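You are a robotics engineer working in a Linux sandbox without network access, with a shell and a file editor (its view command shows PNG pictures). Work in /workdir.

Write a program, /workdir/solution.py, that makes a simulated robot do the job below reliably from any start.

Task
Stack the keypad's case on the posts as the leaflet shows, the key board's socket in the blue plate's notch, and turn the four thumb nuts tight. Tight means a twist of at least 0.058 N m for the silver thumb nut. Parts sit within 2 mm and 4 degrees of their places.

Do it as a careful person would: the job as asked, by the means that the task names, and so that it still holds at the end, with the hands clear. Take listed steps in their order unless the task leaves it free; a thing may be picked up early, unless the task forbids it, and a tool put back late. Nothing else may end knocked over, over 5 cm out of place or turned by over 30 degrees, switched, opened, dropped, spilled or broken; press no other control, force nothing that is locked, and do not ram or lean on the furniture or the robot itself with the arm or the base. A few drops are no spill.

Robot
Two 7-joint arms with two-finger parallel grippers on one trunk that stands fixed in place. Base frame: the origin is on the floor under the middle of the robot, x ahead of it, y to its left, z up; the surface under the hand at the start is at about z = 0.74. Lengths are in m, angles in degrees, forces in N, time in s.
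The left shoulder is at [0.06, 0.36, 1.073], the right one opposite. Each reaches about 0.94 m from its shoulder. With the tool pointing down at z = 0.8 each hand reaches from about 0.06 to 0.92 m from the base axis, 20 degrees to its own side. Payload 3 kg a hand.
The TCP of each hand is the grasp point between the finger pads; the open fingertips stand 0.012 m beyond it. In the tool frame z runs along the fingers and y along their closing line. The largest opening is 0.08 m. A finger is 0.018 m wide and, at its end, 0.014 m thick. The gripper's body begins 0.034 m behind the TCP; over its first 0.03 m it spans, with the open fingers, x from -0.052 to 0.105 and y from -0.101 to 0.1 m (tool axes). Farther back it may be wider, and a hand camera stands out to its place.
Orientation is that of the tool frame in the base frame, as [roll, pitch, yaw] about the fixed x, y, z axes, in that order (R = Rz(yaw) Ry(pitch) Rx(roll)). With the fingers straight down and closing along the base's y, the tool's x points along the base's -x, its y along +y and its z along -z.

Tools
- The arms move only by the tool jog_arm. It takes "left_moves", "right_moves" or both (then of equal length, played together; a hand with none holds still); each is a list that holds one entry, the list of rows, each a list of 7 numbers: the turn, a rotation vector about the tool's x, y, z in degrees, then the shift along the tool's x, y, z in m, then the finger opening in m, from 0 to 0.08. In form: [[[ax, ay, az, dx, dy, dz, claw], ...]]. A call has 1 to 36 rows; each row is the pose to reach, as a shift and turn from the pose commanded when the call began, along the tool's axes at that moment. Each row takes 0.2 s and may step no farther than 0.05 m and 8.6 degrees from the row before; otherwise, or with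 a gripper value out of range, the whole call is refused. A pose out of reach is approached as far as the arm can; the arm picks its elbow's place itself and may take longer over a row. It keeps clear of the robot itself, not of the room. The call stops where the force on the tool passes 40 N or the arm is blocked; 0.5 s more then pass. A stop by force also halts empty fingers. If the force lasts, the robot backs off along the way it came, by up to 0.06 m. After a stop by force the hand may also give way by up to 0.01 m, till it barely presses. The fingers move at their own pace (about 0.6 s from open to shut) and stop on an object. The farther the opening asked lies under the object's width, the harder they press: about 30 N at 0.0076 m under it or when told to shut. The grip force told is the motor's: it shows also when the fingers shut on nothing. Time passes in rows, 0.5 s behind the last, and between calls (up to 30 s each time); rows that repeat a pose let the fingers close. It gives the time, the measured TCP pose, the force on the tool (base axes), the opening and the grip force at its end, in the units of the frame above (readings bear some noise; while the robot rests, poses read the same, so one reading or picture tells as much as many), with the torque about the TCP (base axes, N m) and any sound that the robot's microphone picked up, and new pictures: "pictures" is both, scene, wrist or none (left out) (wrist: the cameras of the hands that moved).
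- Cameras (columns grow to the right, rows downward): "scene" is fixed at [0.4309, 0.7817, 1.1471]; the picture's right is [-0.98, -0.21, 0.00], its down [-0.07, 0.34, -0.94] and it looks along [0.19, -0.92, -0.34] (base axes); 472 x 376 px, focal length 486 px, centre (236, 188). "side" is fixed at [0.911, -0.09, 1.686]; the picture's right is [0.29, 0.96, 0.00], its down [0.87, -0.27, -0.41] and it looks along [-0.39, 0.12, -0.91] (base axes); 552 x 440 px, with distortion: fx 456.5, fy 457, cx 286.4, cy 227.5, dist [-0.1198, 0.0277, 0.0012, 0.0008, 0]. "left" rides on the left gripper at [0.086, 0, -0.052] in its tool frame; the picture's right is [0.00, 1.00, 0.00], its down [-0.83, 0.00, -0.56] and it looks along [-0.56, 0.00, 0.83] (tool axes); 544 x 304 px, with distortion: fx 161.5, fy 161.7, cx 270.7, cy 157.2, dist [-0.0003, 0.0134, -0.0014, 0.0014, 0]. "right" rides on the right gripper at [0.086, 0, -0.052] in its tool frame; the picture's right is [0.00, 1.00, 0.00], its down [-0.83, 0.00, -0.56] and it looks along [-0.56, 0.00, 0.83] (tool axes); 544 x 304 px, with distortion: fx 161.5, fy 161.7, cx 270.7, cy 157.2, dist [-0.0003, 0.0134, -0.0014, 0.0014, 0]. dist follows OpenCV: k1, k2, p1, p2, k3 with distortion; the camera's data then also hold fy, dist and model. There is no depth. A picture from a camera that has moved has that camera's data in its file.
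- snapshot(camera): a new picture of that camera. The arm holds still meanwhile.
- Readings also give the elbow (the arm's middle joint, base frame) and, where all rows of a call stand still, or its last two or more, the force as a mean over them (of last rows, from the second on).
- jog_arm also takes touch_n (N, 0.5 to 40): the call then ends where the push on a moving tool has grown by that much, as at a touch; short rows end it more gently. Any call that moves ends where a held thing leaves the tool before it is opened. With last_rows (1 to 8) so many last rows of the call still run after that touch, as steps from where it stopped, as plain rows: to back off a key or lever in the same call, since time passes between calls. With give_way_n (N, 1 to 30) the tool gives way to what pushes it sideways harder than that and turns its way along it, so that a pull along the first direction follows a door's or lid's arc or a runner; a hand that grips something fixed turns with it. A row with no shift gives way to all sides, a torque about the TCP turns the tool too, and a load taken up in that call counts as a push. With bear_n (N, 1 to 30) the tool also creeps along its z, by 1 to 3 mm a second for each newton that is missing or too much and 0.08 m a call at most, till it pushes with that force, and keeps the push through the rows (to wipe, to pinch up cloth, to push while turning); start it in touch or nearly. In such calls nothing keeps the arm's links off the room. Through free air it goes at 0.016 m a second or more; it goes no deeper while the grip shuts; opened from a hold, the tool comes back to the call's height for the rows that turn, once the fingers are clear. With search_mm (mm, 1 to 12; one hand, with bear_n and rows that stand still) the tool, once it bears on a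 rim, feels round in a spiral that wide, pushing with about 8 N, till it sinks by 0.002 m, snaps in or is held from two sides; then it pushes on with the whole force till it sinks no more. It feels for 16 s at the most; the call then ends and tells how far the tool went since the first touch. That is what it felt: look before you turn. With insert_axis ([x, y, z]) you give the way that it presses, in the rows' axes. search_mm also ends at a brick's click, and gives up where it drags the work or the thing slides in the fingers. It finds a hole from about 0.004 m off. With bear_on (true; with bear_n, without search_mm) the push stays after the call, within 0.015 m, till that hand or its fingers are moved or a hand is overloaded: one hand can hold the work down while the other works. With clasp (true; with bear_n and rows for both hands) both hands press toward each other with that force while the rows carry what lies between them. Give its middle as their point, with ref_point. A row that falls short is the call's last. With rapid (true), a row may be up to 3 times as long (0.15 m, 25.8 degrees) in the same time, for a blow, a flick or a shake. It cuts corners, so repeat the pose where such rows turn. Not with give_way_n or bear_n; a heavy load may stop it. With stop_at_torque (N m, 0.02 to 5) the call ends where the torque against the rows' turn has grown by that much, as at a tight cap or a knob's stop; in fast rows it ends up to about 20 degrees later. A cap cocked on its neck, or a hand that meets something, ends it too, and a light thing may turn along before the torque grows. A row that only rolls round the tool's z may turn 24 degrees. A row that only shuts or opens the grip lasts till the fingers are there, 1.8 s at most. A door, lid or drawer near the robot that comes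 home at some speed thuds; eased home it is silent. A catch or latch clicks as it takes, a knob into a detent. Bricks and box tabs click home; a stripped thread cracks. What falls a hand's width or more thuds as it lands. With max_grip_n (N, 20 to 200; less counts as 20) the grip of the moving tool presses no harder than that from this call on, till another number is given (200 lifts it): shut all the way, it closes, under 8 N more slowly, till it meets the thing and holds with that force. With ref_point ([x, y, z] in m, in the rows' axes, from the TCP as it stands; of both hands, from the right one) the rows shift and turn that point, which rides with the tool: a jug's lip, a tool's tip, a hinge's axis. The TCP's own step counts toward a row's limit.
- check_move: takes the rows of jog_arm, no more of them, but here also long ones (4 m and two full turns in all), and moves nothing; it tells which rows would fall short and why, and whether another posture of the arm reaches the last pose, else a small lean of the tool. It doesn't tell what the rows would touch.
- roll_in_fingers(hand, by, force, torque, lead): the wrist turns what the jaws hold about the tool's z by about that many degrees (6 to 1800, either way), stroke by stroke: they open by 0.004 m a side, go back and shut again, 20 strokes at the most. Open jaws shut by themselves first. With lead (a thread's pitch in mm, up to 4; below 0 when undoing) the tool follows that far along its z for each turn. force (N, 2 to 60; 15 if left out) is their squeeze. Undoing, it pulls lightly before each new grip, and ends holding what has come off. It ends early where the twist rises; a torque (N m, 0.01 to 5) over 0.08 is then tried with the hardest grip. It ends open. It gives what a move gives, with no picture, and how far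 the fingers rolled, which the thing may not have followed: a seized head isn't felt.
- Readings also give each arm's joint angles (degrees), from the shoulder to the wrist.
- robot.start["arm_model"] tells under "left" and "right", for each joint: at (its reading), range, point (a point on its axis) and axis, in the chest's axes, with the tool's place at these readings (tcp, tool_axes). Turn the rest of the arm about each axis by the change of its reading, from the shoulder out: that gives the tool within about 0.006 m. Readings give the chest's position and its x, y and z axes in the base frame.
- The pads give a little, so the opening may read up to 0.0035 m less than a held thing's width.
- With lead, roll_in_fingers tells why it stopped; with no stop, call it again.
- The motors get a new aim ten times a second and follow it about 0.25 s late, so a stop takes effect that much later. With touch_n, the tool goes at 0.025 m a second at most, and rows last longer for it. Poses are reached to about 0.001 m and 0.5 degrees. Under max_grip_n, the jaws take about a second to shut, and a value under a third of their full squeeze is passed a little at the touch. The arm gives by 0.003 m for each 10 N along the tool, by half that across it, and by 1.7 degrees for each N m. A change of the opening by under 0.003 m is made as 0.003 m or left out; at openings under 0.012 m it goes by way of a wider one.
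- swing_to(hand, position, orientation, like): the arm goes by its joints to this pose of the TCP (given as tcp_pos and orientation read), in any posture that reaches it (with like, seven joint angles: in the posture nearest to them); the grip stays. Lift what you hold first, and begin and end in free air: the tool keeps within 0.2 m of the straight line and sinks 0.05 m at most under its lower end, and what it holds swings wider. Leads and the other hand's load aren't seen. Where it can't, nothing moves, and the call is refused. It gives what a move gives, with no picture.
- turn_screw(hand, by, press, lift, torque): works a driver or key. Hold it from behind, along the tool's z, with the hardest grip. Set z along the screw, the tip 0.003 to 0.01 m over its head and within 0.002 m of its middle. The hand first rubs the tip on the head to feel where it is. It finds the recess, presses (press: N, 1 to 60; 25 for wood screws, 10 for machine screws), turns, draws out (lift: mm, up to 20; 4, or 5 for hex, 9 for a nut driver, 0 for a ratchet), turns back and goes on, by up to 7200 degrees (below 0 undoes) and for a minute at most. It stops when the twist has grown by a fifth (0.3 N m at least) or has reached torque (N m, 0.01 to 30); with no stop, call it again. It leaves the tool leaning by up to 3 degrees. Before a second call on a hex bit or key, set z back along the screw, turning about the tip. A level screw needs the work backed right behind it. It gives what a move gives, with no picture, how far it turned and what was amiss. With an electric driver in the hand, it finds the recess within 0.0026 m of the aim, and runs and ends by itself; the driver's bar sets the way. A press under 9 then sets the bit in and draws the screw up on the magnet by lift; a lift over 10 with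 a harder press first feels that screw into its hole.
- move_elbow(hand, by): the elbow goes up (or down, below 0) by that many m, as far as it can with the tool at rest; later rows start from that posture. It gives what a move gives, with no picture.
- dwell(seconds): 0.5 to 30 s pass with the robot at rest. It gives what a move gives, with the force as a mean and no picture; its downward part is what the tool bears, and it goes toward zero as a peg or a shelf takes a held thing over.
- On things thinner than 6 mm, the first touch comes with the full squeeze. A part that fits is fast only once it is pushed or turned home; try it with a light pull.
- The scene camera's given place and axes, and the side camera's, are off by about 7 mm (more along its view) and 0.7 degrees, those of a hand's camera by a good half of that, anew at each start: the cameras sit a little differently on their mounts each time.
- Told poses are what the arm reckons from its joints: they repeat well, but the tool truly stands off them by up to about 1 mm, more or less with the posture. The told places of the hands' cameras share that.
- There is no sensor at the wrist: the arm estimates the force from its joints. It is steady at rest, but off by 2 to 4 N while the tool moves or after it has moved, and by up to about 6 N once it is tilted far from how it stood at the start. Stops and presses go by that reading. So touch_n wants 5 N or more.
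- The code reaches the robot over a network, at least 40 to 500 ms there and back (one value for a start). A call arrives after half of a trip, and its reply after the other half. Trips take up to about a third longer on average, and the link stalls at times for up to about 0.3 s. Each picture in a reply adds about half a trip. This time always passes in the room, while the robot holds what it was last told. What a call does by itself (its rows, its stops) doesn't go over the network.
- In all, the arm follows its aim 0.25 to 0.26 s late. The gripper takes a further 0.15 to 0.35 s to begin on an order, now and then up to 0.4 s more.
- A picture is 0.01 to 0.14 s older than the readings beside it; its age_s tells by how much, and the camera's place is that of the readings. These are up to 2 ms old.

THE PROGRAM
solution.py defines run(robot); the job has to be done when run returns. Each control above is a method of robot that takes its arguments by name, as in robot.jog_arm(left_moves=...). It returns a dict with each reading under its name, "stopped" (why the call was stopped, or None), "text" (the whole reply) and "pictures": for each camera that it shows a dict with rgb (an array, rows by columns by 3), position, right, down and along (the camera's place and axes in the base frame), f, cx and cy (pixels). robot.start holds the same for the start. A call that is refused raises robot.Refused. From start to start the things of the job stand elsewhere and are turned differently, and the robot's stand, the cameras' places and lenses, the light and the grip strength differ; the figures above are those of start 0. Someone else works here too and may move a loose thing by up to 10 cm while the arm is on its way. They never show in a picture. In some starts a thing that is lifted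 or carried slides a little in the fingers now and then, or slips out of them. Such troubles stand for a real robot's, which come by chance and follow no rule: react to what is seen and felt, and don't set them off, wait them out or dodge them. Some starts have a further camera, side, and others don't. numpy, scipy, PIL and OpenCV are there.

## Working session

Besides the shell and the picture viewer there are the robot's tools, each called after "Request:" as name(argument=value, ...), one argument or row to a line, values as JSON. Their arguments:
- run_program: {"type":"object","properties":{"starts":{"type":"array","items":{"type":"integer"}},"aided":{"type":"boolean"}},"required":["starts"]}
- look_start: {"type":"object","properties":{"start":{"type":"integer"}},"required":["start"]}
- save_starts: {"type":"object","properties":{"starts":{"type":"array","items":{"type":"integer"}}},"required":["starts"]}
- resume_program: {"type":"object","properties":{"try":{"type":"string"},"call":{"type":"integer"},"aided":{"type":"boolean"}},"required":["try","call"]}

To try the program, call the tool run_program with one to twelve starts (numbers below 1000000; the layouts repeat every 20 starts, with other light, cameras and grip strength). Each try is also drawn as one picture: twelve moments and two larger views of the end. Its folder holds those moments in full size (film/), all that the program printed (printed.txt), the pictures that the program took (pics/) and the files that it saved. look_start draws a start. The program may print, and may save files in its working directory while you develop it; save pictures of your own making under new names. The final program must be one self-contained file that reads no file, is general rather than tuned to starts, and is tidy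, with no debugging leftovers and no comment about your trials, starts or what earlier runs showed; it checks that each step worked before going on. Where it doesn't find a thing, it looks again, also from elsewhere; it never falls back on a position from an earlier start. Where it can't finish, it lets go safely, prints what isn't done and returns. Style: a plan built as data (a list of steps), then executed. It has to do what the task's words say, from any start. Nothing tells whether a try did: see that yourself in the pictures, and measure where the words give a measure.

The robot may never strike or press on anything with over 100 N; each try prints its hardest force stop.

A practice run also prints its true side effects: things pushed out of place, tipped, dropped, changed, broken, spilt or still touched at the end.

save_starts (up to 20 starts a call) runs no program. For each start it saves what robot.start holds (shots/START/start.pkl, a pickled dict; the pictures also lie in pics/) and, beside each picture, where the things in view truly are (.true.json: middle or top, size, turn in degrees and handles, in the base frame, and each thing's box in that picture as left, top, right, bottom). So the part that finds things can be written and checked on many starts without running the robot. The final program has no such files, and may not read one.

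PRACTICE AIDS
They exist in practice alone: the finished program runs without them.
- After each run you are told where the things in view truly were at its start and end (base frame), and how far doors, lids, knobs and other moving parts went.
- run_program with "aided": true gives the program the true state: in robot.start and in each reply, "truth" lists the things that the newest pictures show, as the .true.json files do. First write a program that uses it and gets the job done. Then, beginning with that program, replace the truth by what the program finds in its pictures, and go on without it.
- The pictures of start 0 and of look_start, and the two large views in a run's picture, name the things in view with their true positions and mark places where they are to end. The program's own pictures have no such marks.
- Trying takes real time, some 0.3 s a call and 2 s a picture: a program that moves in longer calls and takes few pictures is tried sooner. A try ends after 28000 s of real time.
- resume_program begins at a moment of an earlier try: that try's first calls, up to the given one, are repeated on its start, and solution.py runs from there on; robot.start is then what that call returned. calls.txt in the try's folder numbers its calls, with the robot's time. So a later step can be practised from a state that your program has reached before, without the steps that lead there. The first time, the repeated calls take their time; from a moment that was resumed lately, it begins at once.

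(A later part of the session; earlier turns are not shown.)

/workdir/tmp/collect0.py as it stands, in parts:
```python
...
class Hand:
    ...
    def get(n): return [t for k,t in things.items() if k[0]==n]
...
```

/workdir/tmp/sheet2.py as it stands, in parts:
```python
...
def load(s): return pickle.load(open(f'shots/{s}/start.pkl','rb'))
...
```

```bash
cd /workdir && ls runs/025_start86 | head -20; grep -v "\] fit " runs/025_start86/log.txt | cut -c1-220 | tail -75 | head -60
```

```text
calls.txt
film
film.png
log.txt
pics
printed.txt
solution.py
v001.pkl
v002.pkl
v003.pkl
v004.pkl
v005.pkl
v006.pkl
v007.pkl
v008.pkl
v009.pkl
v010.pkl
v011.pkl
v012.pkl
v013.pkl
[705s cpu137 v100] hang_nut hung
[718s cpu137 v100] touch left 795.4 expected 794.8
[718s cpu137 v100] nut_gap 2.6
[773s cpu137 v100] roll 720 720.0 6 None [588.9  49.8 802.7] [-1.4, 0.0, -0.8] [-0.21, -0.1, 0.01] q7 -46.0
[825s cpu137 v100] roll 720 720.0 6 None [588.   48.9 801. ] [-0.5, 0.2, -1.0] [-0.18, -0.13, -0.04] q7 -46.5
[879s cpu137 v100] roll 720 720.0 6 None [588.4  49.8 798.8] [0.0, -0.6, 0.6] [-0.09, -0.08, 0.06] q7 -47.0
[897s cpu138 v100] roll 720 64.0 3 the twist at the wrist rose to the torque asked for [588.9  49.  800.8] [-3.1, 1.0, -0.2] [-0.24, -0.3, 0.01] q7 -138.6
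[897s cpu138 v100]   stopped: the twist at the wrist rose to the torque asked for
[910s cpu138 v100] roll 720 2.0 2 the twist at the wrist rose to the torque asked for [588.4  49.2 800.8] [-2.1, -0.8, 0.4] [-0.04, -0.19, 0.04] q7 -147.3
[910s cpu138 v100]   stopped: the twist at the wrist rose to the torque asked for
[916s cpu138 v100]   stopped: stopped in row 11 (left hand): the torque grew by the amount asked; the commanded pose is now the measured one
[920s cpu138 v100] elbow left [5.9, 35.3, 25.0, 112.1, -23.7, 37.5, -177.1] [0.299, 0.3001, 1.2878] None
[932s cpu138 v100] touch left 791.0 expected 794.8
[932s cpu138 v100] nut_gap -1.8
[954s cpu139 v104] nut_near 0.64 [552.44 -98.51 758.55] tilt 0 az 0 true t0 err [ 0.44 -0.51  0.35]
[966s cpu139 v104] pick thumb nut right width 15.0 at [552.44 -98.51 758.55] yaw 0.0 tilt 0.0 pinch [-0.  -0.  12.5] yaw 20 lean [0. 0.] goal [588.41 -49.58 790.6 ] yaw 70.1 tilt 0.0
[975s cpu139 v104] feel short 3.9 z 803.9 F [1.5 0.1 1.2]
[978s cpu139 v104] hang_nut hung
[984s cpu139 v104] touch right 795.3 expected 794.9
[984s cpu139 v104] nut_gap 2.4
[1031s cpu140 v104] roll 720 720.0 5 None [588.3 -50.  803.2] [2.0, -0.5, -0.1] [-0.09, 0.23, 0.0] q7 109.2
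[1080s cpu140 v104] roll 720 720.0 5 None [588.  -50.2 801.1] [1.6, -0.1, 0.2] [-0.13, 0.18, -0.13] q7 110.8
[1135s cpu140 v104] roll 720 720.0 5 None [588.3 -49.7 800.3] [1.8, 0.3, -0.7] [-0.28, 0.17, -0.1] q7 111.0
[1162s cpu140 v104] roll 720 85.0 3 the twist at the wrist rose to the torque asked for [587.4 -49.6 800.3] [1.7, 0.6, 0.5] [-0.25, 0.2, -0.08] q7 30.4
[1162s cpu140 v104]   stopped: the twist at the wrist rose to the torque asked for
[1175s cpu140 v104] roll 720 2.0 2 the twist at the wrist rose to the torque asked for [588.6 -49.7 800.3] [1.7, -0.3, -0.8] [-0.17, 0.14, -0.04] q7 38.0
[1175s cpu140 v104]   stopped: the twist at the wrist rose to the torque asked for
[1196s cpu140 v104] touch right 790.9 expected 794.9
[1196s cpu140 v104] nut_gap -2.0
[1217s cpu142 v108] nut_near 0.67 [546.19  89.24 758.55] tilt 0 az 0 true t0 err [1.19 0.24 0.35]
[1217s cpu142 v108] elbow left [-1.8, 30.8, 29.2, 121.5, -19.2, 36.4, -124.6] [0.285, 0.3271, 1.3079] None
[1227s cpu142 v108] pick thumb nut left width 15.0 at [546.19  89.24 758.55] yaw 0.0 tilt 0.0 pinch [ 0.   0.  12.5] yaw -120 lean [ 0. -0.] goal [548.47  48.48 790.5 ] yaw 30.5 tilt 0.0
[1235s cpu142 v108] feel short 4.1 z 803.6 F [-0.7 -0.9 -0.1]
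[1238s cpu142 v108] hang_nut hung
[1245s cpu142 v108] touch left 795.3 expected 794.8
[1245s cpu142 v108] nut_gap 2.5
[1299s cpu142 v108] roll 720 720.0 6 None [548.   48.9 802.6] [-1.4, -0.3, 0.3] [-0.11, -0.14, 0.05] q7 -45.6
[1349s cpu142 v108] roll 720 720.0 6 None [548.3  49.4 800.9] [-1.4, 0.2, 0.6] [-0.13, -0.09, 0.07] q7 -44.6
[1408s cpu142 v108] roll 720 720.0 6 None [546.6  43.5 801.3] [-0.8, -0.4, -1.0] [-0.11, -0.03, -0.03] q7 -68.4
[1427s cpu142 v108] roll 720 115.0 3 the twist at the wrist rose to the torque asked for [549.4  49.3 800.5] [-2.0, -0.3, 0.0] [-0.15, -0.11, 0.05] q7 -123.2
[1427s cpu142 v108]   stopped: the twist at the wrist rose to the torque asked for
[1440s cpu142 v108] roll 720 2.0 2 the twist at the wrist rose to the torque asked for [549.2  48.2 800.8] [-1.3, -0.7, 0.2] [-0.12, -0.11, -0.06] q7 -130.9
[1440s cpu142 v108]   stopped: the twist at the wrist rose to the torque asked for
[1446s cpu142 v108]   stopped: stopped in row 6 (left hand): the torque grew by the amount asked; the commanded pose is now the measured one
[1450s cpu142 v108] elbow left [23.9, 28.2, 8.3, 120.8, -7.3, 31.4, -161.6] [0.2569, 0.2591, 1.313] None
[1462s cpu143 v108] touch left 790.9 expected 794.8
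[1462s cpu143 v108] nut_gap -1.9
[1483s cpu144 v112] nut_near 0.66 [512.19 -46.26 758.55] tilt 0 az 0 true t0 err [ 0.19 -0.26  0.35]
[1483s cpu144 v112] elbow right [7.7, 32.6, 23.8, 115.7, -3.0, 45.1, -133.3] [0.2869, -0.2961, 1.2989] None
[1497s cpu144 v112] pick thumb nut right width 15.0 at [512.19 -46.26 758.55] yaw 0.0 tilt 0.0 pinch [-0.  -0.  12.5] yaw 20 lean [ 0. -0.] goal [548.41 -49.65 790.6 ] yaw 70.1 tilt 0.0
[1506s cpu144 v112] feel short 3.1 z 802.8 F [ 2.2 -0.6  0.6]
[1509s cpu144 v112] hang_nut hung
[1515s cpu144 v112] touch right 795.4 expected 794.9
[1515s cpu144 v112] nut_gap 2.5
[1561s cpu145 v112] roll 720 720.0 5 None [548.5 -50.  803.1] [1.1, -0.1, -1.1] [-0.15, 0.07, 0.02] q7 109.6
[1612s cpu145 v112] roll 720 720.0 5 None [548.3 -49.4 800.9] [2.9, 0.6, -0.7] [-0.16, 0.3, 0.09] q7 111.6
[1663s cpu145 v112] roll 720 720.0 5 None [547.6 -49.5 800.7] [1.5, 0.6, -0.1] [-0.18, 0.12, -0.15] q7 112.0
[1693s cpu145 v112] roll 720 192.0 3 the twist at the wrist rose to the torque asked for [548.  -49.8 799.9] [1.5, 1.0, -1.0] [-0.26, 0.14, 0.09] q7 90.1
[1693s cpu145 v112]   stopped: the twist at the wrist rose to the torque asked for
[1706s cpu145 v112] roll 720 2.0 2 the twist at the wrist rose to the torque asked for [547.9 -50.  801.1] [2.0, 0.7, 0.2] [-0.32, 0.21, 0.02] q7 93.3
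```

```bash
cd /workdir && grep -v "\] fit " runs/025_start86/log.txt | cut -c1-260 | tail -16; tail -25 runs/025_start86/calls.txt | cut -c1-260; grep -n "elbow" runs/025_start86/log.txt | cut -c1-200; python3 -c "
import pickle
s=pickle.load(open('shots/0/start.pkl','rb'))
import json
print(s['arm_model']['right'])
print(s['arm_model']['left'])
"
```

```text
[1706s cpu145 v112] roll 720 2.0 2 the twist at the wrist rose to the torque asked for [547.9 -50.  801.1] [2.0, 0.7, 0.2] [-0.32, 0.21, 0.02] q7 93.3
[1706s cpu145 v112]   stopped: the twist at the wrist rose to the torque asked for
Trouble, trying to put on nut 4 and turn it tight: the right hand did not arrive: it is 19 mm and 125 degrees off
[1720s cpu145 v112] elbow right [101.6, 80.0, -80.4, 114.6, 84.6, 77.1, 118.7] [0.077, -0.0361, 1.114] None
Trouble, trying to put on nut 4 and turn it tight: the right hand did not arrive: it is 17 mm and 140 degrees off
[1722s cpu145 v112] elbow right [101.6, 80.0, -80.4, 114.6, 84.6, 77.1, 118.7] [0.077, -0.0361, 1.114] None
Trouble, trying to put on nut 4 and turn it tight: the right hand did not arrive: it is 17 mm and 140 degrees off
[1724s cpu145 v112] elbow right [101.6, 80.0, -80.4, 114.6, 84.6, 77.1, 118.7] [0.077, -0.0361, 1.114] None
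Trouble, trying to put on nut 4 and turn it tight: the right hand did not arrive: it is 17 mm and 140 degrees off
[1726s cpu145 v112] elbow right [101.6, 80.0, -80.4, 114.6, 84.6, 77.1, 118.7] [0.077, -0.0361, 1.114] None
Trouble, trying to put on nut 4 and turn it tight: the right hand did not arrive: it is 17 mm and 140 degrees off
[1728s cpu145 v112] elbow right [101.6, 80.0, -80.4, 114.6, 84.6, 77.1, 118.7] [0.077, -0.0361, 1.114] None
Trouble, trying to put on nut 4 and turn it tight: the right hand did not arrive: it is 17 mm and 140 degrees off
[1730s cpu145 v112] elbow right [101.6, 80.0, -80.4, 114.6, 84.6, 77.1, 118.7] [0.077, -0.0361, 1.114] None
Trouble, trying to put on nut 4 and turn it tight: the right hand did not arrive: it is 17 mm and 140 degrees off
Not done: put on nut 4 and turn it tight; take the hands clear
521 1662.6 s roll_in_fingers
522 1663.7 s jog_arm
523 1692.8 s roll_in_fingers
524 1693.9 s jog_arm
525 1705.5 s roll_in_fingers
526 1706.6 s jog_arm
527 1708.5 s jog_arm
528 1712.4 s jog_arm
529 1714.6 s jog_arm
530 1716.0 s jog_arm
531 1717.1 s jog_arm
532 1719.3 s jog_arm
533 1720.2 s jog_arm
534 1721.2 s move_elbow
535 1722.1 s jog_arm
536 1723.1 s move_elbow
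537 1724.0 s jog_arm
538 1725.0 s move_elbow
539 1725.8 s jog_arm
540 1726.9 s move_elbow
541 1727.8 s jog_arm
542 1728.8 s move_elbow
543 1729.7 s jog_arm
544 1730.6 s move_elbow
545 1731.5 s jog_arm
65:[478s cpu93 v68] elbow left [22.2, 57.3, 20.8, 73.8, -21.8, 52.6, -41.4] [0.334, 0.2171, 1.1789] None
87:[640s cpu135 v91] elbow left [14.6, 34.2, 21.5, 109.9, -19.0, 39.4, -42.5] [0.2861, 0.2701, 1.2911] None
92:[662s cpu136 v96] elbow right [14.7, 33.7, 21.3, 110.8, -19.0, 38.6, -112.2] [0.284, -0.27, 1.2929] None
107:[920s cpu138 v100] elbow left [5.9, 35.3, 25.0, 112.1, -23.7, 37.5, -177.1] [0.299, 0.3001, 1.2878] None
126:[1217s cpu142 v108] elbow left [-1.8, 30.8, 29.2, 121.5, -19.2, 36.4, -124.6] [0.285, 0.3271, 1.3079] None
140:[1450s cpu142 v108] elbow left [23.9, 28.2, 8.3, 120.8, -7.3, 31.4, -161.6] [0.2569, 0.2591, 1.313] None
144:[1483s cpu144 v112] elbow right [7.7, 32.6, 23.8, 115.7, -3.0, 45.1, -133.3] [0.2869, -0.2961, 1.2989] None
158:[1720s cpu145 v112] elbow right [101.6, 80.0, -80.4, 114.6, 84.6, 77.1, 118.7] [0.077, -0.0361, 1.114] None
160:[1722s cpu145 v112] elbow right [101.6, 80.0, -80.4, 114.6, 84.6, 77.1, 118.7] [0.077, -0.0361, 1.114] None
162:[1724s cpu145 v112] elbow right [101.6, 80.0, -80.4, 114.6, 84.6, 77.1, 118.7] [0.077, -0.0361, 1.114] None
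164:[1726s cpu145 v112] elbow right [101.6, 80.0, -80.4, 114.6, 84.6, 77.1, 118.7] [0.077, -0.0361, 1.114] None
166:[1728s cpu145 v112] elbow right [101.6, 80.0, -80.4, 114.6, 84.6, 77.1, 118.7] [0.077, -0.0361, 1.114] None
168:[1730s cpu145 v112] elbow right [101.6, 80.0, -80.4, 114.6, 84.6, 77.1, 118.7] [0.077, -0.0361, 1.114] None
{'at': [19.02, -2.16, 4.29, 127.91, 0.2, 54.21, 23.18], 'range': [[-164.0, 164.0], [-99.0, 99.0], [-164.0, 164.0], [6.0, 174.0], [-164.0, 164.0], [-33.0, 179.0], [-209.0, 119.0]], 'point': [[0.06, -0.36, 0.0], [0.06, -0.36, 0.0], [0.0488, -0.3639, 0.3158], [0.1245, -0.3312, 0.3189], [0.4551, -0.1893, 0.1614], [0.4551, -0.1893, 0.1614], [0.536, -0.1546, 0.0545]], 'axis': [[0.0, 0.0, 1.0], [-0.3259, 0.9454, 0.0], [-0.0356, -0.0123, 0.9993], [-0.3957, 0.9184, -0.0028], [0.7459, 0.3196, -0.5844], [-0.3939, 0.9192, 0.0], [0.0005, 0.0002, -1.0]], 'slides': [False, False, False, False, False, False, False], 'tcp': [0.5361, -0.1546, -0.0455], 'tool_axes': [[-1.0, -0.0002, -0.0005], [-0.0002, 1.0, 0.0002], [0.0005, 0.0002, -1.0]]}
{'at': [5.15, -9.13, 4.79, 141.18, 1.06, 47.95, 9.2], 'range': [[-164.0, 164.0], [-99.0, 99.0], [-164.0, 164.0], [6.0, 174.0], [-164.0, 164.0], [-33.0, 179.0], [-209.0, 119.0]], 'point': [[0.06, 0.36, 0.0], [0.06, 0.36, 0.0], [0.0101, 0.3645, 0.312], [0.0903, 0.3504, 0.325], [0.426, 0.2946, 0.129], [0.426, 0.2946, 0.129], [0.5128, 0.2805, 0.0219]], 'axis': [[0.0, 0.0, -1.0], [0.0897, 0.996, 0.0], [0.1581, -0.0142, -0.9873], [0.1715, 0.9851, 0.0132], [-0.7328, 0.1185, 0.67], [0.1593, 0.9872, -0.0004], [0.0004, 0.0004, 1.0]], 'slides': [False, False, False, False, False, False, False], 'tcp': [0.5128, 0.2805, -0.0781], 'tool_axes': [[-1.0, -0.0007, 0.0004], [-0.0007, 1.0, -0.0004], [-0.0004, -0.0004, -1.0]]}
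```

```bash
cd /workdir && grep -v "\] fit " runs/025_start91/log.txt | cut -c1-230 | sed -n 1,135p
```

```text
[27s cpu10 v2] touch left 756.5 expected 756.0
[30s cpu10 v2] touch left 756.7 expected 756.0
[34s cpu10 v2] touch left 756.2 expected 756.0
[56s cpu11 v7] calibrate left [ 2.3   3.22 -8.78] [ 0.2  -0.14  0.07]
[81s cpu11 v9] touch right 756.6 expected 756.5
[84s cpu11 v9] touch right 756.3 expected 756.5
[88s cpu11 v9] touch right 756.1 expected 756.5
[110s cpu12 v14] calibrate right [-1.71  3.58  5.99] [-0.05  0.35 -0.04]
[153s cpu13 v24] recognise purple plate [717.82 281.16 757.51] yaw -0.2 tilt 0.9 true [718. 281. 758.] 0.0 0
[153s cpu13 v24] recognise blue plate [ 801.62 -180.4   757.49] yaw 0.1 tilt 0.7 true [ 802. -181.  758.] 0.0 0
[153s cpu13 v24] recognise teal plate [ 634.25 -180.76  756.82] yaw 0.4 tilt 0.6 true [ 634. -181.  758.] 0.0 0
[153s cpu14 v24] recognise green plate [801.34 280.84 757.94] yaw -0.4 tilt 0.5 true [802. 281. 758.] 0.0 0
[153s cpu14 v24] recognise yellow plate [801.11 -38.55 757.74] yaw 0.1 tilt 0.3 true [802. -39. 758.] 0.0 0
[153s cpu14 v24] recognise orange plate [633.68 281.25 756.89] yaw -0.2 tilt 0.9 true [634. 281. 758.] 0.0 0
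[153s cpu14 v24] recognise red plate [ 718.09 -180.77  757.3 ] yaw 0.3 tilt 0.8 true [ 718. -181.  758.] 0.0 0
[153s cpu17 v24] recognise key board [801.4  139.29 757.65] yaw -0.1 tilt 0.3 true [802. 139. 768.] 0.0 0
[153s cpu21 v24] recognise foam pad [633.74 153.97 757.34] yaw 0.2 tilt 0.8 true [634. 154. 758.] 0.0 0
[153s cpu29 v24] spot_nuts 0.67 [674. 137. 759.] t0 | 0.62 [664. -69. 759.] t0 | 0.69 [634.  22. 759.] t0 | 0.57 [611.  96. 759.] t0 | 0.17 [607.  83. 758.] t90 | 0.11 [876. 358. 748.] t90
[183s cpu31 v26] recognise purple plate [717.42 281.19 757.75] yaw -0.1 tilt 0.6 true [718. 281. 758.] 0.0 0
[192s cpu32 v27] pick purple plate left width 52.9 at [717.46 281.24 757.85] yaw -0.1 tilt 0.5 pinch [0. 0. 9.] yaw -90 lean [-0. -1.] goal [717.4   50.47 760.3 ] yaw -0.1 tilt 0.0
[198s cpu32 v28] see_load held [0.8  0.09 8.08] [-126.98 -126.85   -0.57] -> [718.29  51.6  804.22] yaw -0.0 tilt 0.6 true [718.  50. 804.] 0.0 1
[212s cpu32 v30] recognise purple plate [717.38  50.17 757.45] yaw -0.1 tilt 1.9 true [718.  50. 758.] 0.0 0
[222s cpu32 v30] touch left 759.6 expected 761.1
[232s cpu32 v30] touch left 759.5 expected 759.8
[232s cpu32 v30] settle purple plate True stack [717.44  50.08 750.5 ] yaw -0.1 tilt 0.0 true [718.  50. 758.] 0.0 0
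[241s cpu34 v32] recognise foam pad [633.58 154.27 757.88] yaw -0.1 tilt 0.8 true [634. 154. 758.] 0.0 0
[250s cpu35 v33] pick foam pad left width 24.0 at [633.66 154.24 757.78] yaw -0.0 tilt 0.8 pinch [ 0.   8.  10.2] yaw -90 lean [0. 1.] goal [717.44  50.08 762.2 ] yaw -0.1 tilt 0.0
[271s cpu35 v35] recognise foam pad [717.38  50.54 757.72] yaw 0.1 tilt 1.1 true [718.  50. 758.] 0.0 0
[277s cpu35 v35] feel short 13.6 z 771.6 F [-0.5  0.1 -1.4]
[279s cpu35 v35] touch left 759.1 expected 759.5
[279s cpu35 v35] settle foam pad True stack [717.44  50.08 750.5 ] yaw -0.1 tilt 0.0 true [718.  50. 758.] 0.0 0
[294s cpu38 v37] recognise blue plate [ 801.98 -180.93  757.12] yaw 0.3 tilt 0.9 true [ 802. -181.  758.] 0.0 0
[294s cpu38 v37] mark_evidence 3.1
[305s cpu41 v38] pick blue plate right width 53.0 at [ 801.93 -180.94  757.18] yaw 0.3 tilt 0.9 pinch [  0. -18.   9.] yaw 90 lean [0. 1.] goal [717.92  49.63 763.2 ] yaw 0.1 tilt 0.0
[313s cpu41 v39] see_load held [-17.29  -0.06   8.25] [-127.03  126.95    0.52] -> [717.28  49.01 803.48] yaw -0.0 tilt 0.6 true [717.  50. 804.] 0.0 1
[327s cpu41 v41] recognise blue plate [717.48  49.59 760.32] yaw 0.1 tilt 1.0 true [717.  50. 761.] 0.0 0
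[337s cpu42 v41] touch right 761.5 expected 763.7
[347s cpu42 v41] touch right 761.6 expected 763.0
[347s cpu42 v41] settle blue plate True stack [717.54  49.67 750.3 ] yaw 0.1 tilt 0.0 true [718.  50. 761.] 0.0 0
[361s cpu42 v43] recognise key board [801.66 139.11 758.08] yaw -0.1 tilt 0.5 true [802. 139. 768.] 0.0 0
[361s cpu42 v43] mark_evidence 2.9
[372s cpu43 v44] pick key board left width 55.3 at [801.68 139.12 757.88] yaw -0.1 tilt 0.4 pinch [ 0.    0.   18.88] yaw -0 lean [-0. -8.] goal [717.44  50.08 763.5 ] yaw -0.1 tilt 0.0
[381s cpu43 v45] see_load held [ 1.86  0.38 18.72] [   0.92 -173.26   -0.22] -> [718.03  50.28 804.  ] yaw -0.7 tilt 1.2 true [718.  50. 813.] 0.0 0
[385s cpu43 v45] feel short 20.7 z 803.0 F [ 0.9  0.6 -0.1]
[386s cpu43 v46] see_load held [ 1.79  0.25 18.58] [   0.77 -174.05   -0.33] -> [717.52  49.43 792.84] yaw 0.3 tilt 0.9 true [718.  50. 802.] 1.0 1
[391s cpu43 v46] feel short 1.4 z 783.5 F [ 0.8 -3.9  1.3]
[403s cpu44 v48] recognise key board [717.46  50.82 763.21] yaw 0.6 tilt 0.2 true [718.  51. 773.] 1.0 0
[403s cpu44 v48] settle key board True stack [717.47  50.77 750.5 ] yaw 0.7 tilt 0.0 true [718.  51. 773.] 1.0 0
[416s cpu45 v50] recognise teal plate [ 634.03 -180.93  757.  ] yaw 0.1 tilt 0.6 true [ 634. -181.  758.] 0.0 0
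[426s cpu46 v51] pick teal plate right width 52.9 at [ 634.07 -180.93  756.92] yaw 0.1 tilt 0.5 pinch [0. 0. 9.] yaw 90 lean [ 0. -1.] goal [717.54  49.67 768.  ] yaw 0.1 tilt 0.0
[433s cpu47 v52] see_load held [ 0.03 -0.13  8.29] [ 127.34 -126.8     0.53] -> [717.66  49.64 803.71] yaw 0.2 tilt 0.3 true [718.  50. 805.] 0.0 0
[447s cpu47 v54] recognise teal plate [717.75  49.66 765.03] yaw 0.0 tilt 1.6 true [718.  50. 766.] 0.0 0
[458s cpu47 v54] touch right 766.2 expected 768.5
[467s cpu47 v54] touch right 766.5 expected 767.6
[467s cpu47 v54] settle teal plate True stack [717.88  49.81 750.3 ] yaw 0.0 tilt 0.0 true [718.  50. 766.] 0.0 0
[483s cpu50 v56] recognise green plate [801.4  281.21 757.62] yaw -0.2 tilt 0.3 true [802. 281. 758.] 0.0 0
[492s cpu52 v57] feel short 3.6 z 770.2 F [ 0.5  0.9 -1.3]
Trouble, trying to stack the green plate: the fingers met something on their way down round the green plate
[502s cpu53 v59] recognise green plate [801.16 281.05 758.04] yaw -0.4 tilt 1.9 true [802. 281. 758.] 0.0 0
[512s cpu56 v61] recognise green plate [801.37 281.29 757.86] yaw -0.3 tilt 0.6 true [802. 281. 758.] 0.0 0
[522s cpu58 v62] pick green plate left width 52.9 at [801.44 281.32 757.75] yaw -0.2 tilt 0.6 pinch [0.   0.   9.09] yaw -90 lean [-0. -2.] goal [717.47  50.77 773.5 ] yaw 0.7 tilt 0.0
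[530s cpu58 v63] see_load held [-0.06  0.1   8.32] [-126.31 -125.55   -2.53] -> [718.42  49.91 803.6 ] yaw 1.0 tilt 0.4 true [718.  50. 804.] 1.0 0
[544s cpu58 v65] recognise green plate [717.54  50.57 768.06] yaw 0.6 tilt 1.6 true [718.  51. 769.] 1.0 0
[554s cpu58 v65] touch left 769.6 expected 771.5
[563s cpu58 v65] touch left 769.5 expected 770.6
[563s cpu58 v65] settle green plate True stack [717.67  50.53 750.5 ] yaw 0.6 tilt 0.0 true [718.  51. 769.] 0.0 0
[579s cpu61 v67] recognise yellow plate [801.77 -38.98 757.05] yaw 0.2 tilt 1.4 true [802. -39. 758.] 0.0 0
[590s cpu64 v68] pick yellow plate right width 53.2 at [801.78 -38.91 757.1 ] yaw 0.3 tilt 1.3 pinch [  0.   -36.     9.09] yaw 90 lean [ 0. -2.] goal [717.88  49.81 776.4 ] yaw 0.0 tilt 0.0
[599s cpu64 v69] see_load held [-36.21   0.21   8.46] [ 126.07 -127.07    2.26] -> [718.08  49.68 803.72] yaw 0.6 tilt 1.4 true [718.  50. 805.] 0.0 1
[613s cpu64 v71] recognise yellow plate [717.95  50.25 769.59] yaw 0.3 tilt 0.7 true [718.  50. 772.] 0.0 0
[613s cpu64 v71] settle yellow plate True stack [717.93  50.25 750.3 ] yaw 0.3 tilt 0.0 true [718.  50. 772.] 0.0 0
[626s cpu65 v73] recognise orange plate [633.67 281.2  757.5 ] yaw -0.1 tilt 0.3 true [634. 281. 758.] 0.0 0
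[634s cpu66 v74] pick orange plate left width 52.9 at [633.72 281.22 757.44] yaw -0.1 tilt 0.2 pinch [0. 0. 9.] yaw -90 lean [-0. -0.] goal [717.67  50.53 777.5 ] yaw 0.6 tilt 0.0
[642s cpu66 v75] see_load held [0.05 0.03 8.62] [-126.91 -127.56    0.31] -> [717.65  50.54 803.58] yaw 0.5 tilt 0.2 true [718.  51. 804.] 1.0 0
[654s cpu66 v77] recognise orange plate [717.4   50.99 773.98] yaw 0.4 tilt 0.4 true [718.  51. 775.] 1.0 0
[654s cpu66 v77] settle orange plate True stack [717.43  50.93 750.5 ] yaw 0.4 tilt 0.0 true [718.  51. 775.] 1.0 0
[667s cpu68 v79] recognise red plate [ 717.98 -181.08  757.43] yaw 0.2 tilt 0.3 true [ 718. -181.  758.] 0.0 0
[676s cpu69 v80] pick red plate right width 52.9 at [ 718.06 -181.09  757.28] yaw 0.2 tilt 0.2 pinch [0. 0. 9.] yaw 90 lean [ 0. -0.] goal [717.93  50.25 780.4 ] yaw 0.3 tilt 0.0
[682s cpu69 v81] see_load held [-0.3  -0.13  8.58] [ 127.09 -127.1     1.06] -> [718.46  50.11 803.72] yaw 0.1 tilt 0.6 true [718.  51. 805.] 0.0 0
[694s cpu69 v83] recognise red plate [717.88  50.56 776.47] yaw 0.4 tilt 0.3 true [718.  51. 778.] 0.0 0
[694s cpu69 v83] settle red plate True stack [717.87  50.55 750.3 ] yaw 0.4 tilt 0.0 true [718.  51. 778.] 0.0 0
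[715s cpu69 v87] recognise red plate [717.49  51.   776.95] yaw 0.0 tilt 0.1 true [718.  51. 778.] 0.0 0
[715s cpu69 v87] settle red plate True stack [717.49  51.   750.5 ] yaw 0.0 tilt 0.0 true [718.  51. 778.] 0.0 0
[715s cpu69 v87] elbow left [16.0, 48.4, 11.7, 81.7, -11.1, 50.7, -128.8] [0.3342, 0.2641, 1.222] None
[737s cpu70 v91] recognise red plate [717.95  50.62 776.29] yaw 0.3 tilt 0.1 true [718.  51. 778.] 0.0 0
[737s cpu70 v91] settle red plate True stack [717.94  50.63 750.3 ] yaw 0.3 tilt 0.0 true [718.  51. 778.] 0.0 0
[760s cpu71 v95] nut_near 0.63 [674.67 137.8  759.1 ] tilt 0 az 0 true t0 err [-0.33  0.8   0.9 ]
[760s cpu72 v95] elbow left [0.9, 48.6, 20.6, 85.2, -8.8, 61.3, -143.0] [0.3481, 0.3259, 1.224] None
[772s cpu72 v95] pick thumb nut left width 14.8 at [674.67 137.8  759.1 ] yaw 0.0 tilt 0.0 pinch [ 0.   0.  12.5] yaw -120 lean [0. 0.] goal [737.47 100.01 790.5 ] yaw 30.0 tilt 0.0
[781s cpu72 v95] feel short 4.1 z 804.4 F [-1.  -1.  -0.2]
[785s cpu72 v95] hang_nut hung
[793s cpu72 v95] touch left 795.6 expected 794.8
[793s cpu72 v95] nut_gap 2.8
[850s cpu72 v95] roll 720 720.0 6 None [737.3  99.4 801. ] [-1.8, -2.5, -0.1] [0.23, -0.11, -0.03] q7 -62.7
[902s cpu72 v95] roll 720 720.0 6 None [737.3  98.8 800.6] [-0.6, -1.2, 1.7] [0.11, 0.0, 0.0] q7 -62.1
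[957s cpu72 v95] roll 720 720.0 6 None [737.5  99.6 800.1] [-0.6, -2.0, -1.1] [0.0, -0.12, 0.04] q7 -62.0
[976s cpu72 v95] roll 720 95.0 3 the twist at the wrist rose to the torque asked for [738.   99.1 799.9] [-1.1, -2.3, -1.4] [0.18, -0.12, 0.04] q7 -97.2
[976s cpu72 v95]   stopped: the twist at the wrist rose to the torque asked for
[991s cpu72 v95] roll 720 12.0 2 the twist at the wrist rose to the torque asked for [737.8  99.6 800.6] [0.9, -0.2, -0.2] [0.04, 0.06, -0.02] q7 -122.9
[991s cpu72 v95]   stopped: the twist at the wrist rose to the torque asked for
[997s cpu72 v95]   stopped: stopped in row 7 (left hand): the torque grew by the amount asked; the commanded pose is now the measured one
[1002s cpu72 v95] elbow left [4.1, 52.0, 22.1, 80.7, -22.1, 51.7, -134.7] [0.3529, 0.308, 1.207] None
[1012s cpu72 v95] touch left 791.0 expected 794.8
[1012s cpu72 v95] nut_gap -1.8
[1038s cpu74 v99] nut_near 0.65 [664.17 -69.7  758.4 ] tilt 0 az 0 true t0 err [0.17 0.3  0.2 ]
[1038s cpu74 v99] elbow right [10.7, 54.0, 18.4, 77.2, -10.9, 65.4, -155.3] [0.3521, -0.278, 1.1952] None
[1050s cpu74 v99] pick thumb nut right width 15.0 at [664.17 -69.7  758.4 ] yaw 0.0 tilt 0.0 pinch [ 0.  -0.  12.5] yaw 160 lean [-0.  0.] goal [738.23   1.75 790.3 ] yaw -69.7 tilt 0.0
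[1060s cpu74 v99] feel short 3.7 z 803.1 F [-0.7 -0.4  0.9]
[1063s cpu74 v99] hang_nut hung
[1078s cpu74 v99] touch left 795.4 expected 794.8
[1078s cpu74 v99] nut_gap 2.6
[1134s cpu74 v99] roll 720 720.0 6 None [737.4   0.8 801.6] [-0.8, -0.6, 0.2] [0.01, 0.23, -0.01] q7 -57.8
[1187s cpu74 v99] roll 720 720.0 6 None [737.4   0.2 800.2] [-0.2, -0.4, 0.9] [-0.2, 0.02, 0.12] q7 -58.6
[1243s cpu74 v99] roll 720 720.0 6 None [737.8   0.8 798.6] [-0.1, -1.0, -0.1] [0.03, 0.16, 0.15] q7 -58.8
[1262s cpu75 v99] roll 720 63.0 3 the twist at the wrist rose to the torque asked for [737.7   0.8 799.4] [-0.8, -1.3, -0.6] [0.28, 0.13, 0.18] q7 -141.1
[1262s cpu75 v99]   stopped: the twist at the wrist rose to the torque asked for
[1277s cpu75 v99] roll 720 21.0 2 the twist at the wrist rose to the torque asked for [737.5   1.4 800.7] [-0.3, -2.9, -1.3] [0.29, 0.06, -0.01] q7 -165.4
[1277s cpu75 v99]   stopped: the twist at the wrist rose to the torque asked for
[1282s cpu75 v99]   stopped: stopped in row 4 (left hand): the torque grew by the amount asked; the commanded pose is now the measured one
[1287s cpu75 v99] elbow left [23.4, 58.1, 6.9, 65.5, -6.9, 56.5, -181.6] [0.342, 0.2269, 1.1699] None
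[1299s cpu75 v99] touch left 791.1 expected 794.8
[1299s cpu75 v99] nut_gap -1.7
[1306s cpu75 v100] elbow left [41.3, 42.5, -11.8, 99.0, 12.2, 39.6, 68.1] [0.2761, 0.1928, 1.251] None
[1320s cpu76 v103] nut_near 0.60 [633.42  22.05 759.1 ] tilt 0 az 0 true t0 err [-0.58  0.05  0.9 ]
[1320s cpu76 v103] elbow left [15.7, 49.8, 14.7, 84.6, -1.4, 58.0, -137.5] [0.3361, 0.26, 1.2161] None
[1331s cpu76 v103] pick thumb nut left width 15.0 at [633.42  22.05 759.1 ] yaw 0.0 tilt 0.0 pinch [ 0.   0.  12.5] yaw -140 lean [0. 0.] goal [697.47  99.98 790.5 ] yaw 50.0 tilt 0.0
[1341s cpu76 v103] feel short 5.1 z 804.5 F [-0.9 -1.  -3.6]
[1344s cpu76 v103] hang_nut hung
[1351s cpu76 v103] touch left 798.9 expected 794.8
[1351s cpu76 v103] nut_gap 6.1
[1406s cpu77 v103] roll 720 720.0 6 None [697.5 100.3 804.9] [-0.6, 0.0, 0.6] [0.11, -0.1, -0.03] q7 -62.0
[1458s cpu77 v103] roll 720 720.0 6 None [697.2 100.  803.4] [-0.8, -1.6, -0.8] [0.02, -0.02, 0.13] q7 -61.4
[1512s cpu77 v103] roll 720 720.0 6 None [698.1 101.4 801.7] [0.1, -2.6, 0.7] [0.26, 0.11, 0.15] q7 -60.1
[1533s cpu77 v103] roll 720 92.0 3 the twist at the wrist rose to the torque asked for [698.1 101.2 802.3] [1.1, -1.8, 1.4] [0.1, 0.17, 0.05] q7 -152.0
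[1533s cpu77 v103]   stopped: the twist at the wrist rose to the torque asked for
```

```bash
cd /workdir && grep -v "\] fit " runs/025_start91/log.txt | cut -c1-200 | sed -n 136,175p; python3 - <<'E'
import pickle,glob,numpy as np
for n in range(95,104):
    d=pickle.load(open(f'runs/025_start91/v{n:03d}.pkl','rb'))
    t={x['name']:x for x in d['truth'] or []}
    b=t.get('brass bottom plate'); r=t.get('red case plate')
    print(n,d['hand'],d['who'],(d['tool'][:3,3]*1000).round(), b and (b['centre'],b['yaw'],b.get('tilt')), r and (r['centre'],r.get('tilt')))
E
awk '$2>1270 && $2<1360' runs/025_start91/calls.txt | tr '\n' ';'; cat runs/025_start91/printed.txt | tail -30 | cut -c1-250
```

```text
[1546s cpu77 v103] roll 720 1.0 2 the twist at the wrist rose to the torque asked for [697.7 100.5 802.3] [-0.4, -0.9, 0.1] [0.0, 0.07, 0.07] q7 -154.0
[1546s cpu77 v103]   stopped: the twist at the wrist rose to the torque asked for
[1557s cpu77 v103] elbow left [8.3, 44.8, 16.1, 92.8, -16.0, 44.8, -188.4] [0.3332, 0.2969, 1.2409] None
[1569s cpu77 v103] touch left 794.5 expected 794.8
[1569s cpu77 v103] nut_gap 1.7
Trouble, trying to put on nut 3 and turn it tight: the thumb nut has not come down on the case
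[1578s cpu77 v103] touch left 794.7 expected 794.8
[1578s cpu77 v103] nut_gap 1.9
[1595s cpu77 v103] roll 720 2.0 2 the twist at the wrist rose to the torque asked for [697.1  99.5 801.8] [0.4, -3.0, -0.6] [0.34, 0.06, 0.12] q7 -82.1
[1595s cpu77 v103]   stopped: the twist at the wrist rose to the torque asked for
[1609s cpu77 v103] roll 720 2.0 2 the twist at the wrist rose to the torque asked for [697.5  99.4 801.8] [-0.6, -2.9, -1.0] [0.09, 0.03, 0.03] q7 -85.1
[1609s cpu77 v103]   stopped: the twist at the wrist rose to the torque asked for
[1627s cpu77 v103] touch left 794.6 expected 794.8
[1627s cpu77 v103] nut_gap 1.8
Trouble, trying to put on nut 3 and turn it tight: the thumb nut has not come down on the case
[1636s cpu77 v103] touch left 794.6 expected 794.8
[1636s cpu77 v103] nut_gap 1.8
[1653s cpu77 v103] roll 720 2.0 2 the twist at the wrist rose to the torque asked for [697.7 100.1 801.7] [-0.5, -1.1, -1.6] [-0.07, -0.03, 0.12] q7 -81.9
[1653s cpu77 v103]   stopped: the twist at the wrist rose to the torque asked for
[1666s cpu77 v103] roll 720 2.0 2 the twist at the wrist rose to the torque asked for [697.7 100.4 801.6] [-0.8, -0.9, 0.1] [-0.06, -0.16, 0.11] q7 -84.5
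[1666s cpu77 v103]   stopped: the twist at the wrist rose to the torque asked for
[1672s cpu77 v103]   stopped: stopped in row 4 (left hand): the torque grew by the amount asked; the commanded pose is now the measured one
[1684s cpu77 v103] touch left 794.6 expected 794.8
[1684s cpu77 v103] nut_gap 1.8
Trouble, trying to put on nut 3 and turn it tight: the thumb nut has not come down on the case
[1692s cpu77 v103] touch left 794.5 expected 794.8
[1692s cpu77 v103] nut_gap 1.7
[1710s cpu77 v103] roll 720 2.0 2 the twist at the wrist rose to the torque asked for [697.2  99.7 802.7] [-0.7, -1.2, 1.9] [-0.06, -0.13, 0.05] q7 -78.9
[1710s cpu77 v103]   stopped: the twist at the wrist rose to the torque asked for
[1723s cpu77 v103] roll 720 1.0 2 the twist at the wrist rose to the torque asked for [697.6 100.  801.6] [0.8, 0.4, 0.3] [-0.12, 0.3, 0.03] q7 -81.0
[1723s cpu77 v103]   stopped: the twist at the wrist rose to the torque asked for
[1728s cpu77 v103]   stopped: stopped in row 3 (left hand): the torque grew by the amount asked; the commanded pose is now the measured one
[1739s cpu77 v103] touch left 794.4 expected 794.8
[1739s cpu77 v103] nut_gap 1.6
Trouble, trying to put on nut 3 and turn it tight: the thumb nut has not come down on the case
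[1747s cpu78 v103] touch left 794.6 expected 794.8
[1747s cpu78 v103] nut_gap 1.8
[1765s cpu78 v103] roll 720 2.0 2 the twist at the wrist rose to the torque asked for [697.7  99.4 802. ] [-0.9, -2.6, 1.6] [0.3, 0.09, 0.05] q7 -74.7
[1765s cpu78 v103]   stopped: the twist at the wrist rose to the torque asked for
[1779s cpu78 v103] roll 720 2.0 2 the twist at the wrist rose to the torque asked for [697.8 100.9 802.2] [0.2, -1.1, 0.4] [0.1, 0.19, 0.1] q7 -78.5
95 left ['look_at', 'inspect_nut'] [692. 142. 818.] ([0.718, 0.05, 0.767], -90.0, 0) ([0.718, 0.051, 0.778], 0)
96 right ['look_at', 'inspect_nut'] [669. -75. 799.] ([0.718, 0.051, 0.767], -90.0, 0) ([0.718, 0.051, 0.778], 1)
97 right ['look_at', 'inspect_nut'] [651. -75. 798.] ([0.718, 0.051, 0.767], -90.0, 0) ([0.718, 0.051, 0.778], 1)
98 right ['look_at', 'inspect_nut'] [662. -62. 799.] ([0.718, 0.051, 0.767], -90.0, 0) ([0.718, 0.051, 0.778], 1)
99 right ['look_at', 'inspect_nut'] [676. -68. 798.] ([0.718, 0.051, 0.767], -90.0, 0) ([0.718, 0.051, 0.778], 1)
100 left ['look_at', 'inspect_nut'] [634.  22. 801.] ([0.718, 0.051, 0.767], -90.0, 0) ([0.718, 0.051, 0.777], 1)
101 left ['look_at', 'inspect_nut'] [621.  27. 799.] ([0.718, 0.051, 0.767], -90.0, 0) ([0.718, 0.051, 0.777], 1)
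102 left ['look_at', 'inspect_nut'] [633.  10. 818.] ([0.718, 0.051, 0.767], -90.0, 0) ([0.718, 0.051, 0.777], 1)
103 left ['look_at', 'inspect_nut'] [646.  26. 798.] ([0.718, 0.051, 0.767], -90.0, 0) ([0.718, 0.051, 0.777], 1)
449 1276.9 s roll_in_fingers;450 1278.2 s jog_arm;451 1280.2 s jog_arm;452 1282.3 s jog_arm;453 1284.4 s jog_arm;454 1285.9 s jog_arm;455 1287.2 s jog_arm;456 1288.9 s move_elbow;457 1293.4 s jog_arm;458 1295.1 s jog_arm;459 1298.1 s jog_arm;460 1299.4 s jog_arm;461 1300.7 s jog_arm;462 1305.6 s jog_arm;463 1306.0 s snapshot;464 1307.9 s move_elbow;465 1311.4 s jog_arm;466 1311.7 s snapshot;467 1315.7 s jog_arm;468 1316.0 s snapshot;469 1320.4 s jog_arm;470 1320.8 s snapshot;471 1323.7 s move_elbow;472 1326.0 s jog_arm;473 1327.3 s jog_arm;474 1329.2 s jog_arm;475 1331.3 s jog_arm;476 1333.0 s jog_arm;477 1334.2 s jog_arm;478 1337.3 s jog_arm;479 1338.8 s jog_arm;480 1340.6 s jog_arm;481 1342.6 s jog_arm;482 1344.2 s jog_arm;483 1345.5 s jog_arm;484 1347.2 s jog_arm;485 1349.4 s jog_arm;486 1350.7 s jog_arm;487 1352.0 s jog_arm;488 1354.2 s jog_arm;Trouble, trying to stack the green plate: the fingers met something on their way down round the green plate
Trouble, trying to put on nut 3 and turn it tight: the thumb nut has not come down on the case
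Trouble, trying to put on nut 3 and turn it tight: the thumb nut has not come down on the case
Trouble, trying to put on nut 3 and turn it tight: the thumb nut has not come down on the case
Trouble, trying to put on nut 3 and turn it tight: the thumb nut has not come down on the case
Trouble, trying to put on nut 3 and turn it tight: the thumb nut has not come down on the case
Trouble, trying to put on nut 3 and turn it tight: the thumb nut has not come down on the case
Trouble, trying to put on nut 3 and turn it tight: the thumb nut has not come down on the case
Not done: put on nut 3 and turn it tight; put on nut 4 and turn it tight; take the hands clear
```

```bash
cd /workdir && for s in 88 93 96; do echo "== $s"; grep -v "\] fit " runs/025_start$s/log.txt | cut -c1-210 | grep -B5 -A5 "Trouble"; done
```

```text
== 88
[1074s cpu89 v104] elbow right [21.6, 41.5, 8.6, 98.7, 5.9, 51.1, -140.4] [0.307, -0.2489, 1.256] None
[1086s cpu89 v104] pick thumb nut right width 15.0 at [583.45 -27.33 758.9 ] yaw 0.0 tilt 0.0 pinch [-0.  -0.  12.5] yaw 80 lean [0. 0.] goal [646.39  50.01 789.9 ] yaw 10.2 tilt 0.0
[1093s cpu89 v104] feel short 5.6 z 804.9 F [ 0.8 -0.6  1.1]
[1096s cpu89 v104]   stopped: stopped in row 3 (right hand): the force on the tool passed its limit at 40 N (the readings are from after the stop); the commanded pose is now the measured one
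[1096s cpu89 v104] feel short 8.3 z 807.5 F [ 0.7 -0.6  0.8]
Trouble, trying to put on nut 3 and turn it tight: the thumb nut has left the fingers
[1113s cpu89 v104] touch left 795.3 expected 794.8
[1113s cpu89 v104] nut_gap 2.5
[1166s cpu89 v104] roll 720 720.0 6 None [647.3  48.7 801.8] [1.5, -0.8, -0.3] [0.27, 0.3, -0.05] q7 -57.0
[1217s cpu89 v104] roll 720 720.0 6 None [647.3  48.4 801. ] [1.0, -1.3, 0.1] [0.32, 0.07, -0.07] q7 -52.6
[1270s cpu89 v104] roll 720 720.0 6 None [647.1  48.7 798.7] [0.8, -0.3, -0.2] [0.16, 0.04, 0.07] q7 -52.7
== 93
[966s cpu78 v95] feel short 6.1 z 805.7 F [1.1 1.4 0.5]
[971s cpu78 v95] feel short 5.9 z 805.5 F [ 1.1 -4.2 -0.1]
[975s cpu78 v95] feel short 6.0 z 805.6 F [ 0.2 -1.1 -1.7]
[980s cpu78 v95]   stopped: stopped in row 3 (left hand): the held thing left the tool; the commanded pose is now the measured one
[980s cpu78 v95] feel short 8.0 z 807.6 F [ 2.3 -0.6 -0.5]
Trouble, trying to put on nut 2 and turn it tight: the thumb nut has left the fingers
[998s cpu79 v95] touch right 795.2 expected 794.5
[998s cpu79 v95] nut_gap 2.7
[1045s cpu79 v95] roll 720 720.0 5 None [638.  -98.8 802.2] [1.8, 0.2, -0.6] [0.03, 0.22, -0.18] q7 102.8
[1096s cpu79 v95] roll 720 720.0 5 None [638.3 -99.  800.2] [1.3, 0.8, 0.0] [-0.16, -0.02, 0.03] q7 104.4
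[1152s cpu79 v95] roll 720 720.0 5 None [637.9 -99.6 799.8] [2.0, -0.6, 0.5] [-0.1, 0.07, -0.02] q7 104.8
== 96
[144s cpu21 v24] recognise foam pad [534.06 104.41 757.77] yaw 0.0 tilt 0.8 true [534. 104. 758.] 0.0 0
[144s cpu30 v24] spot_nuts 0.70 [546.  -4. 759.] t0 | 0.69 [513.  41. 759.] t0 | 0.58 [ 645. -131.  759.] t0 | 0.60 [557. -69. 759.] t0 | 0.17 [508.  18. 758.] t90 | 0.06 [776. 206. 749.] t51
[174s cpu32 v26] recognise purple plate [617.76 230.99 757.21] yaw 0.1 tilt 0.3 true [618. 231. 758.] 0.0 0
[182s cpu33 v27] pick purple plate left width 52.9 at [617.59 231.08 757.45] yaw 0.2 tilt 0.3 pinch [0. 0. 9.] yaw -90 lean [ 0. -0.] goal [617.63   0.29 760.3 ] yaw 0.2 tilt 0.0
[187s cpu33 v27]   stopped: stopped in row 7 (left hand): the held thing left the tool; the commanded pose is now the measured one
Trouble, trying to stack the purple plate: the left hand did not arrive: stopped in row 7 (left hand): the held thing left the tool; the commanded pose is now the measured one
[199s cpu34 v29] recognise purple plate [616.16 164.98 751.06] yaw 0.5 tilt 0.5 true [617. 165. 751.] 0.0 0
[218s cpu45 v31] recognise purple plate [616.44 165.5  750.65] yaw 0.5 tilt 0.3 true [617. 165. 751.] 0.0 0
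[234s cpu53 v32] pick purple plate left width 52.9 at [616.51 165.51 750.63] yaw 0.4 tilt 0.3 pinch [ 0.   0.  12.5] yaw -90 lean [0. 0.] goal [617.63   0.29 757.3 ] yaw 0.2 tilt 0.0
[239s cpu53 v33] see_load held [ 0.57 -0.13 11.38] [127.12 126.94   0.09] -> [617.71   0.17 804.32] yaw -0.0 tilt 0.5 true [618.   0. 804.] 0.0 0
[252s cpu53 v35] recognise purple plate [617.33  -0.34 757.06] yaw 0.3 tilt 1.8 true [618.   0. 758.] 0.0 0
--
[1248s cpu105 v109] feel short 6.5 z 806.5 F [-1.   0.4  0. ]
[1252s cpu105 v109] feel short 8.5 z 808.5 F [-2.1  1.3 -3. ]
[1257s cpu105 v109] feel short 6.5 z 806.5 F [-1.1  0.7 -0.6]
[1261s cpu105 v109]   stopped: stopped in row 5 (right hand): the held thing left the tool; the commanded pose is now the measured one
[1261s cpu105 v109] feel short 8.4 z 808.2 F [-0.2  0.  -2.1]
Trouble, trying to put on nut 3 and turn it tight: the thumb nut has left the fingers
[1279s cpu105 v109] touch left 795.3 expected 794.8
[1279s cpu105 v109] nut_gap 2.5
[1333s cpu105 v109] roll 720 720.0 6 None [597.4  48.8 802.2] [0.5, -0.2, -0.2] [-0.18, -0.07, -0.07] q7 -48.6
[1385s cpu105 v109] roll 720 720.0 6 None [597.4  50.  800.2] [0.1, 0.8, -0.1] [-0.17, -0.05, 0.17] q7 -48.8
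[1438s cpu105 v109] roll 720 720.0 6 None [597.5  49.2 799.1] [1.2, 0.5, -0.8] [-0.06, -0.03, -0.06] q7 -49.0
```

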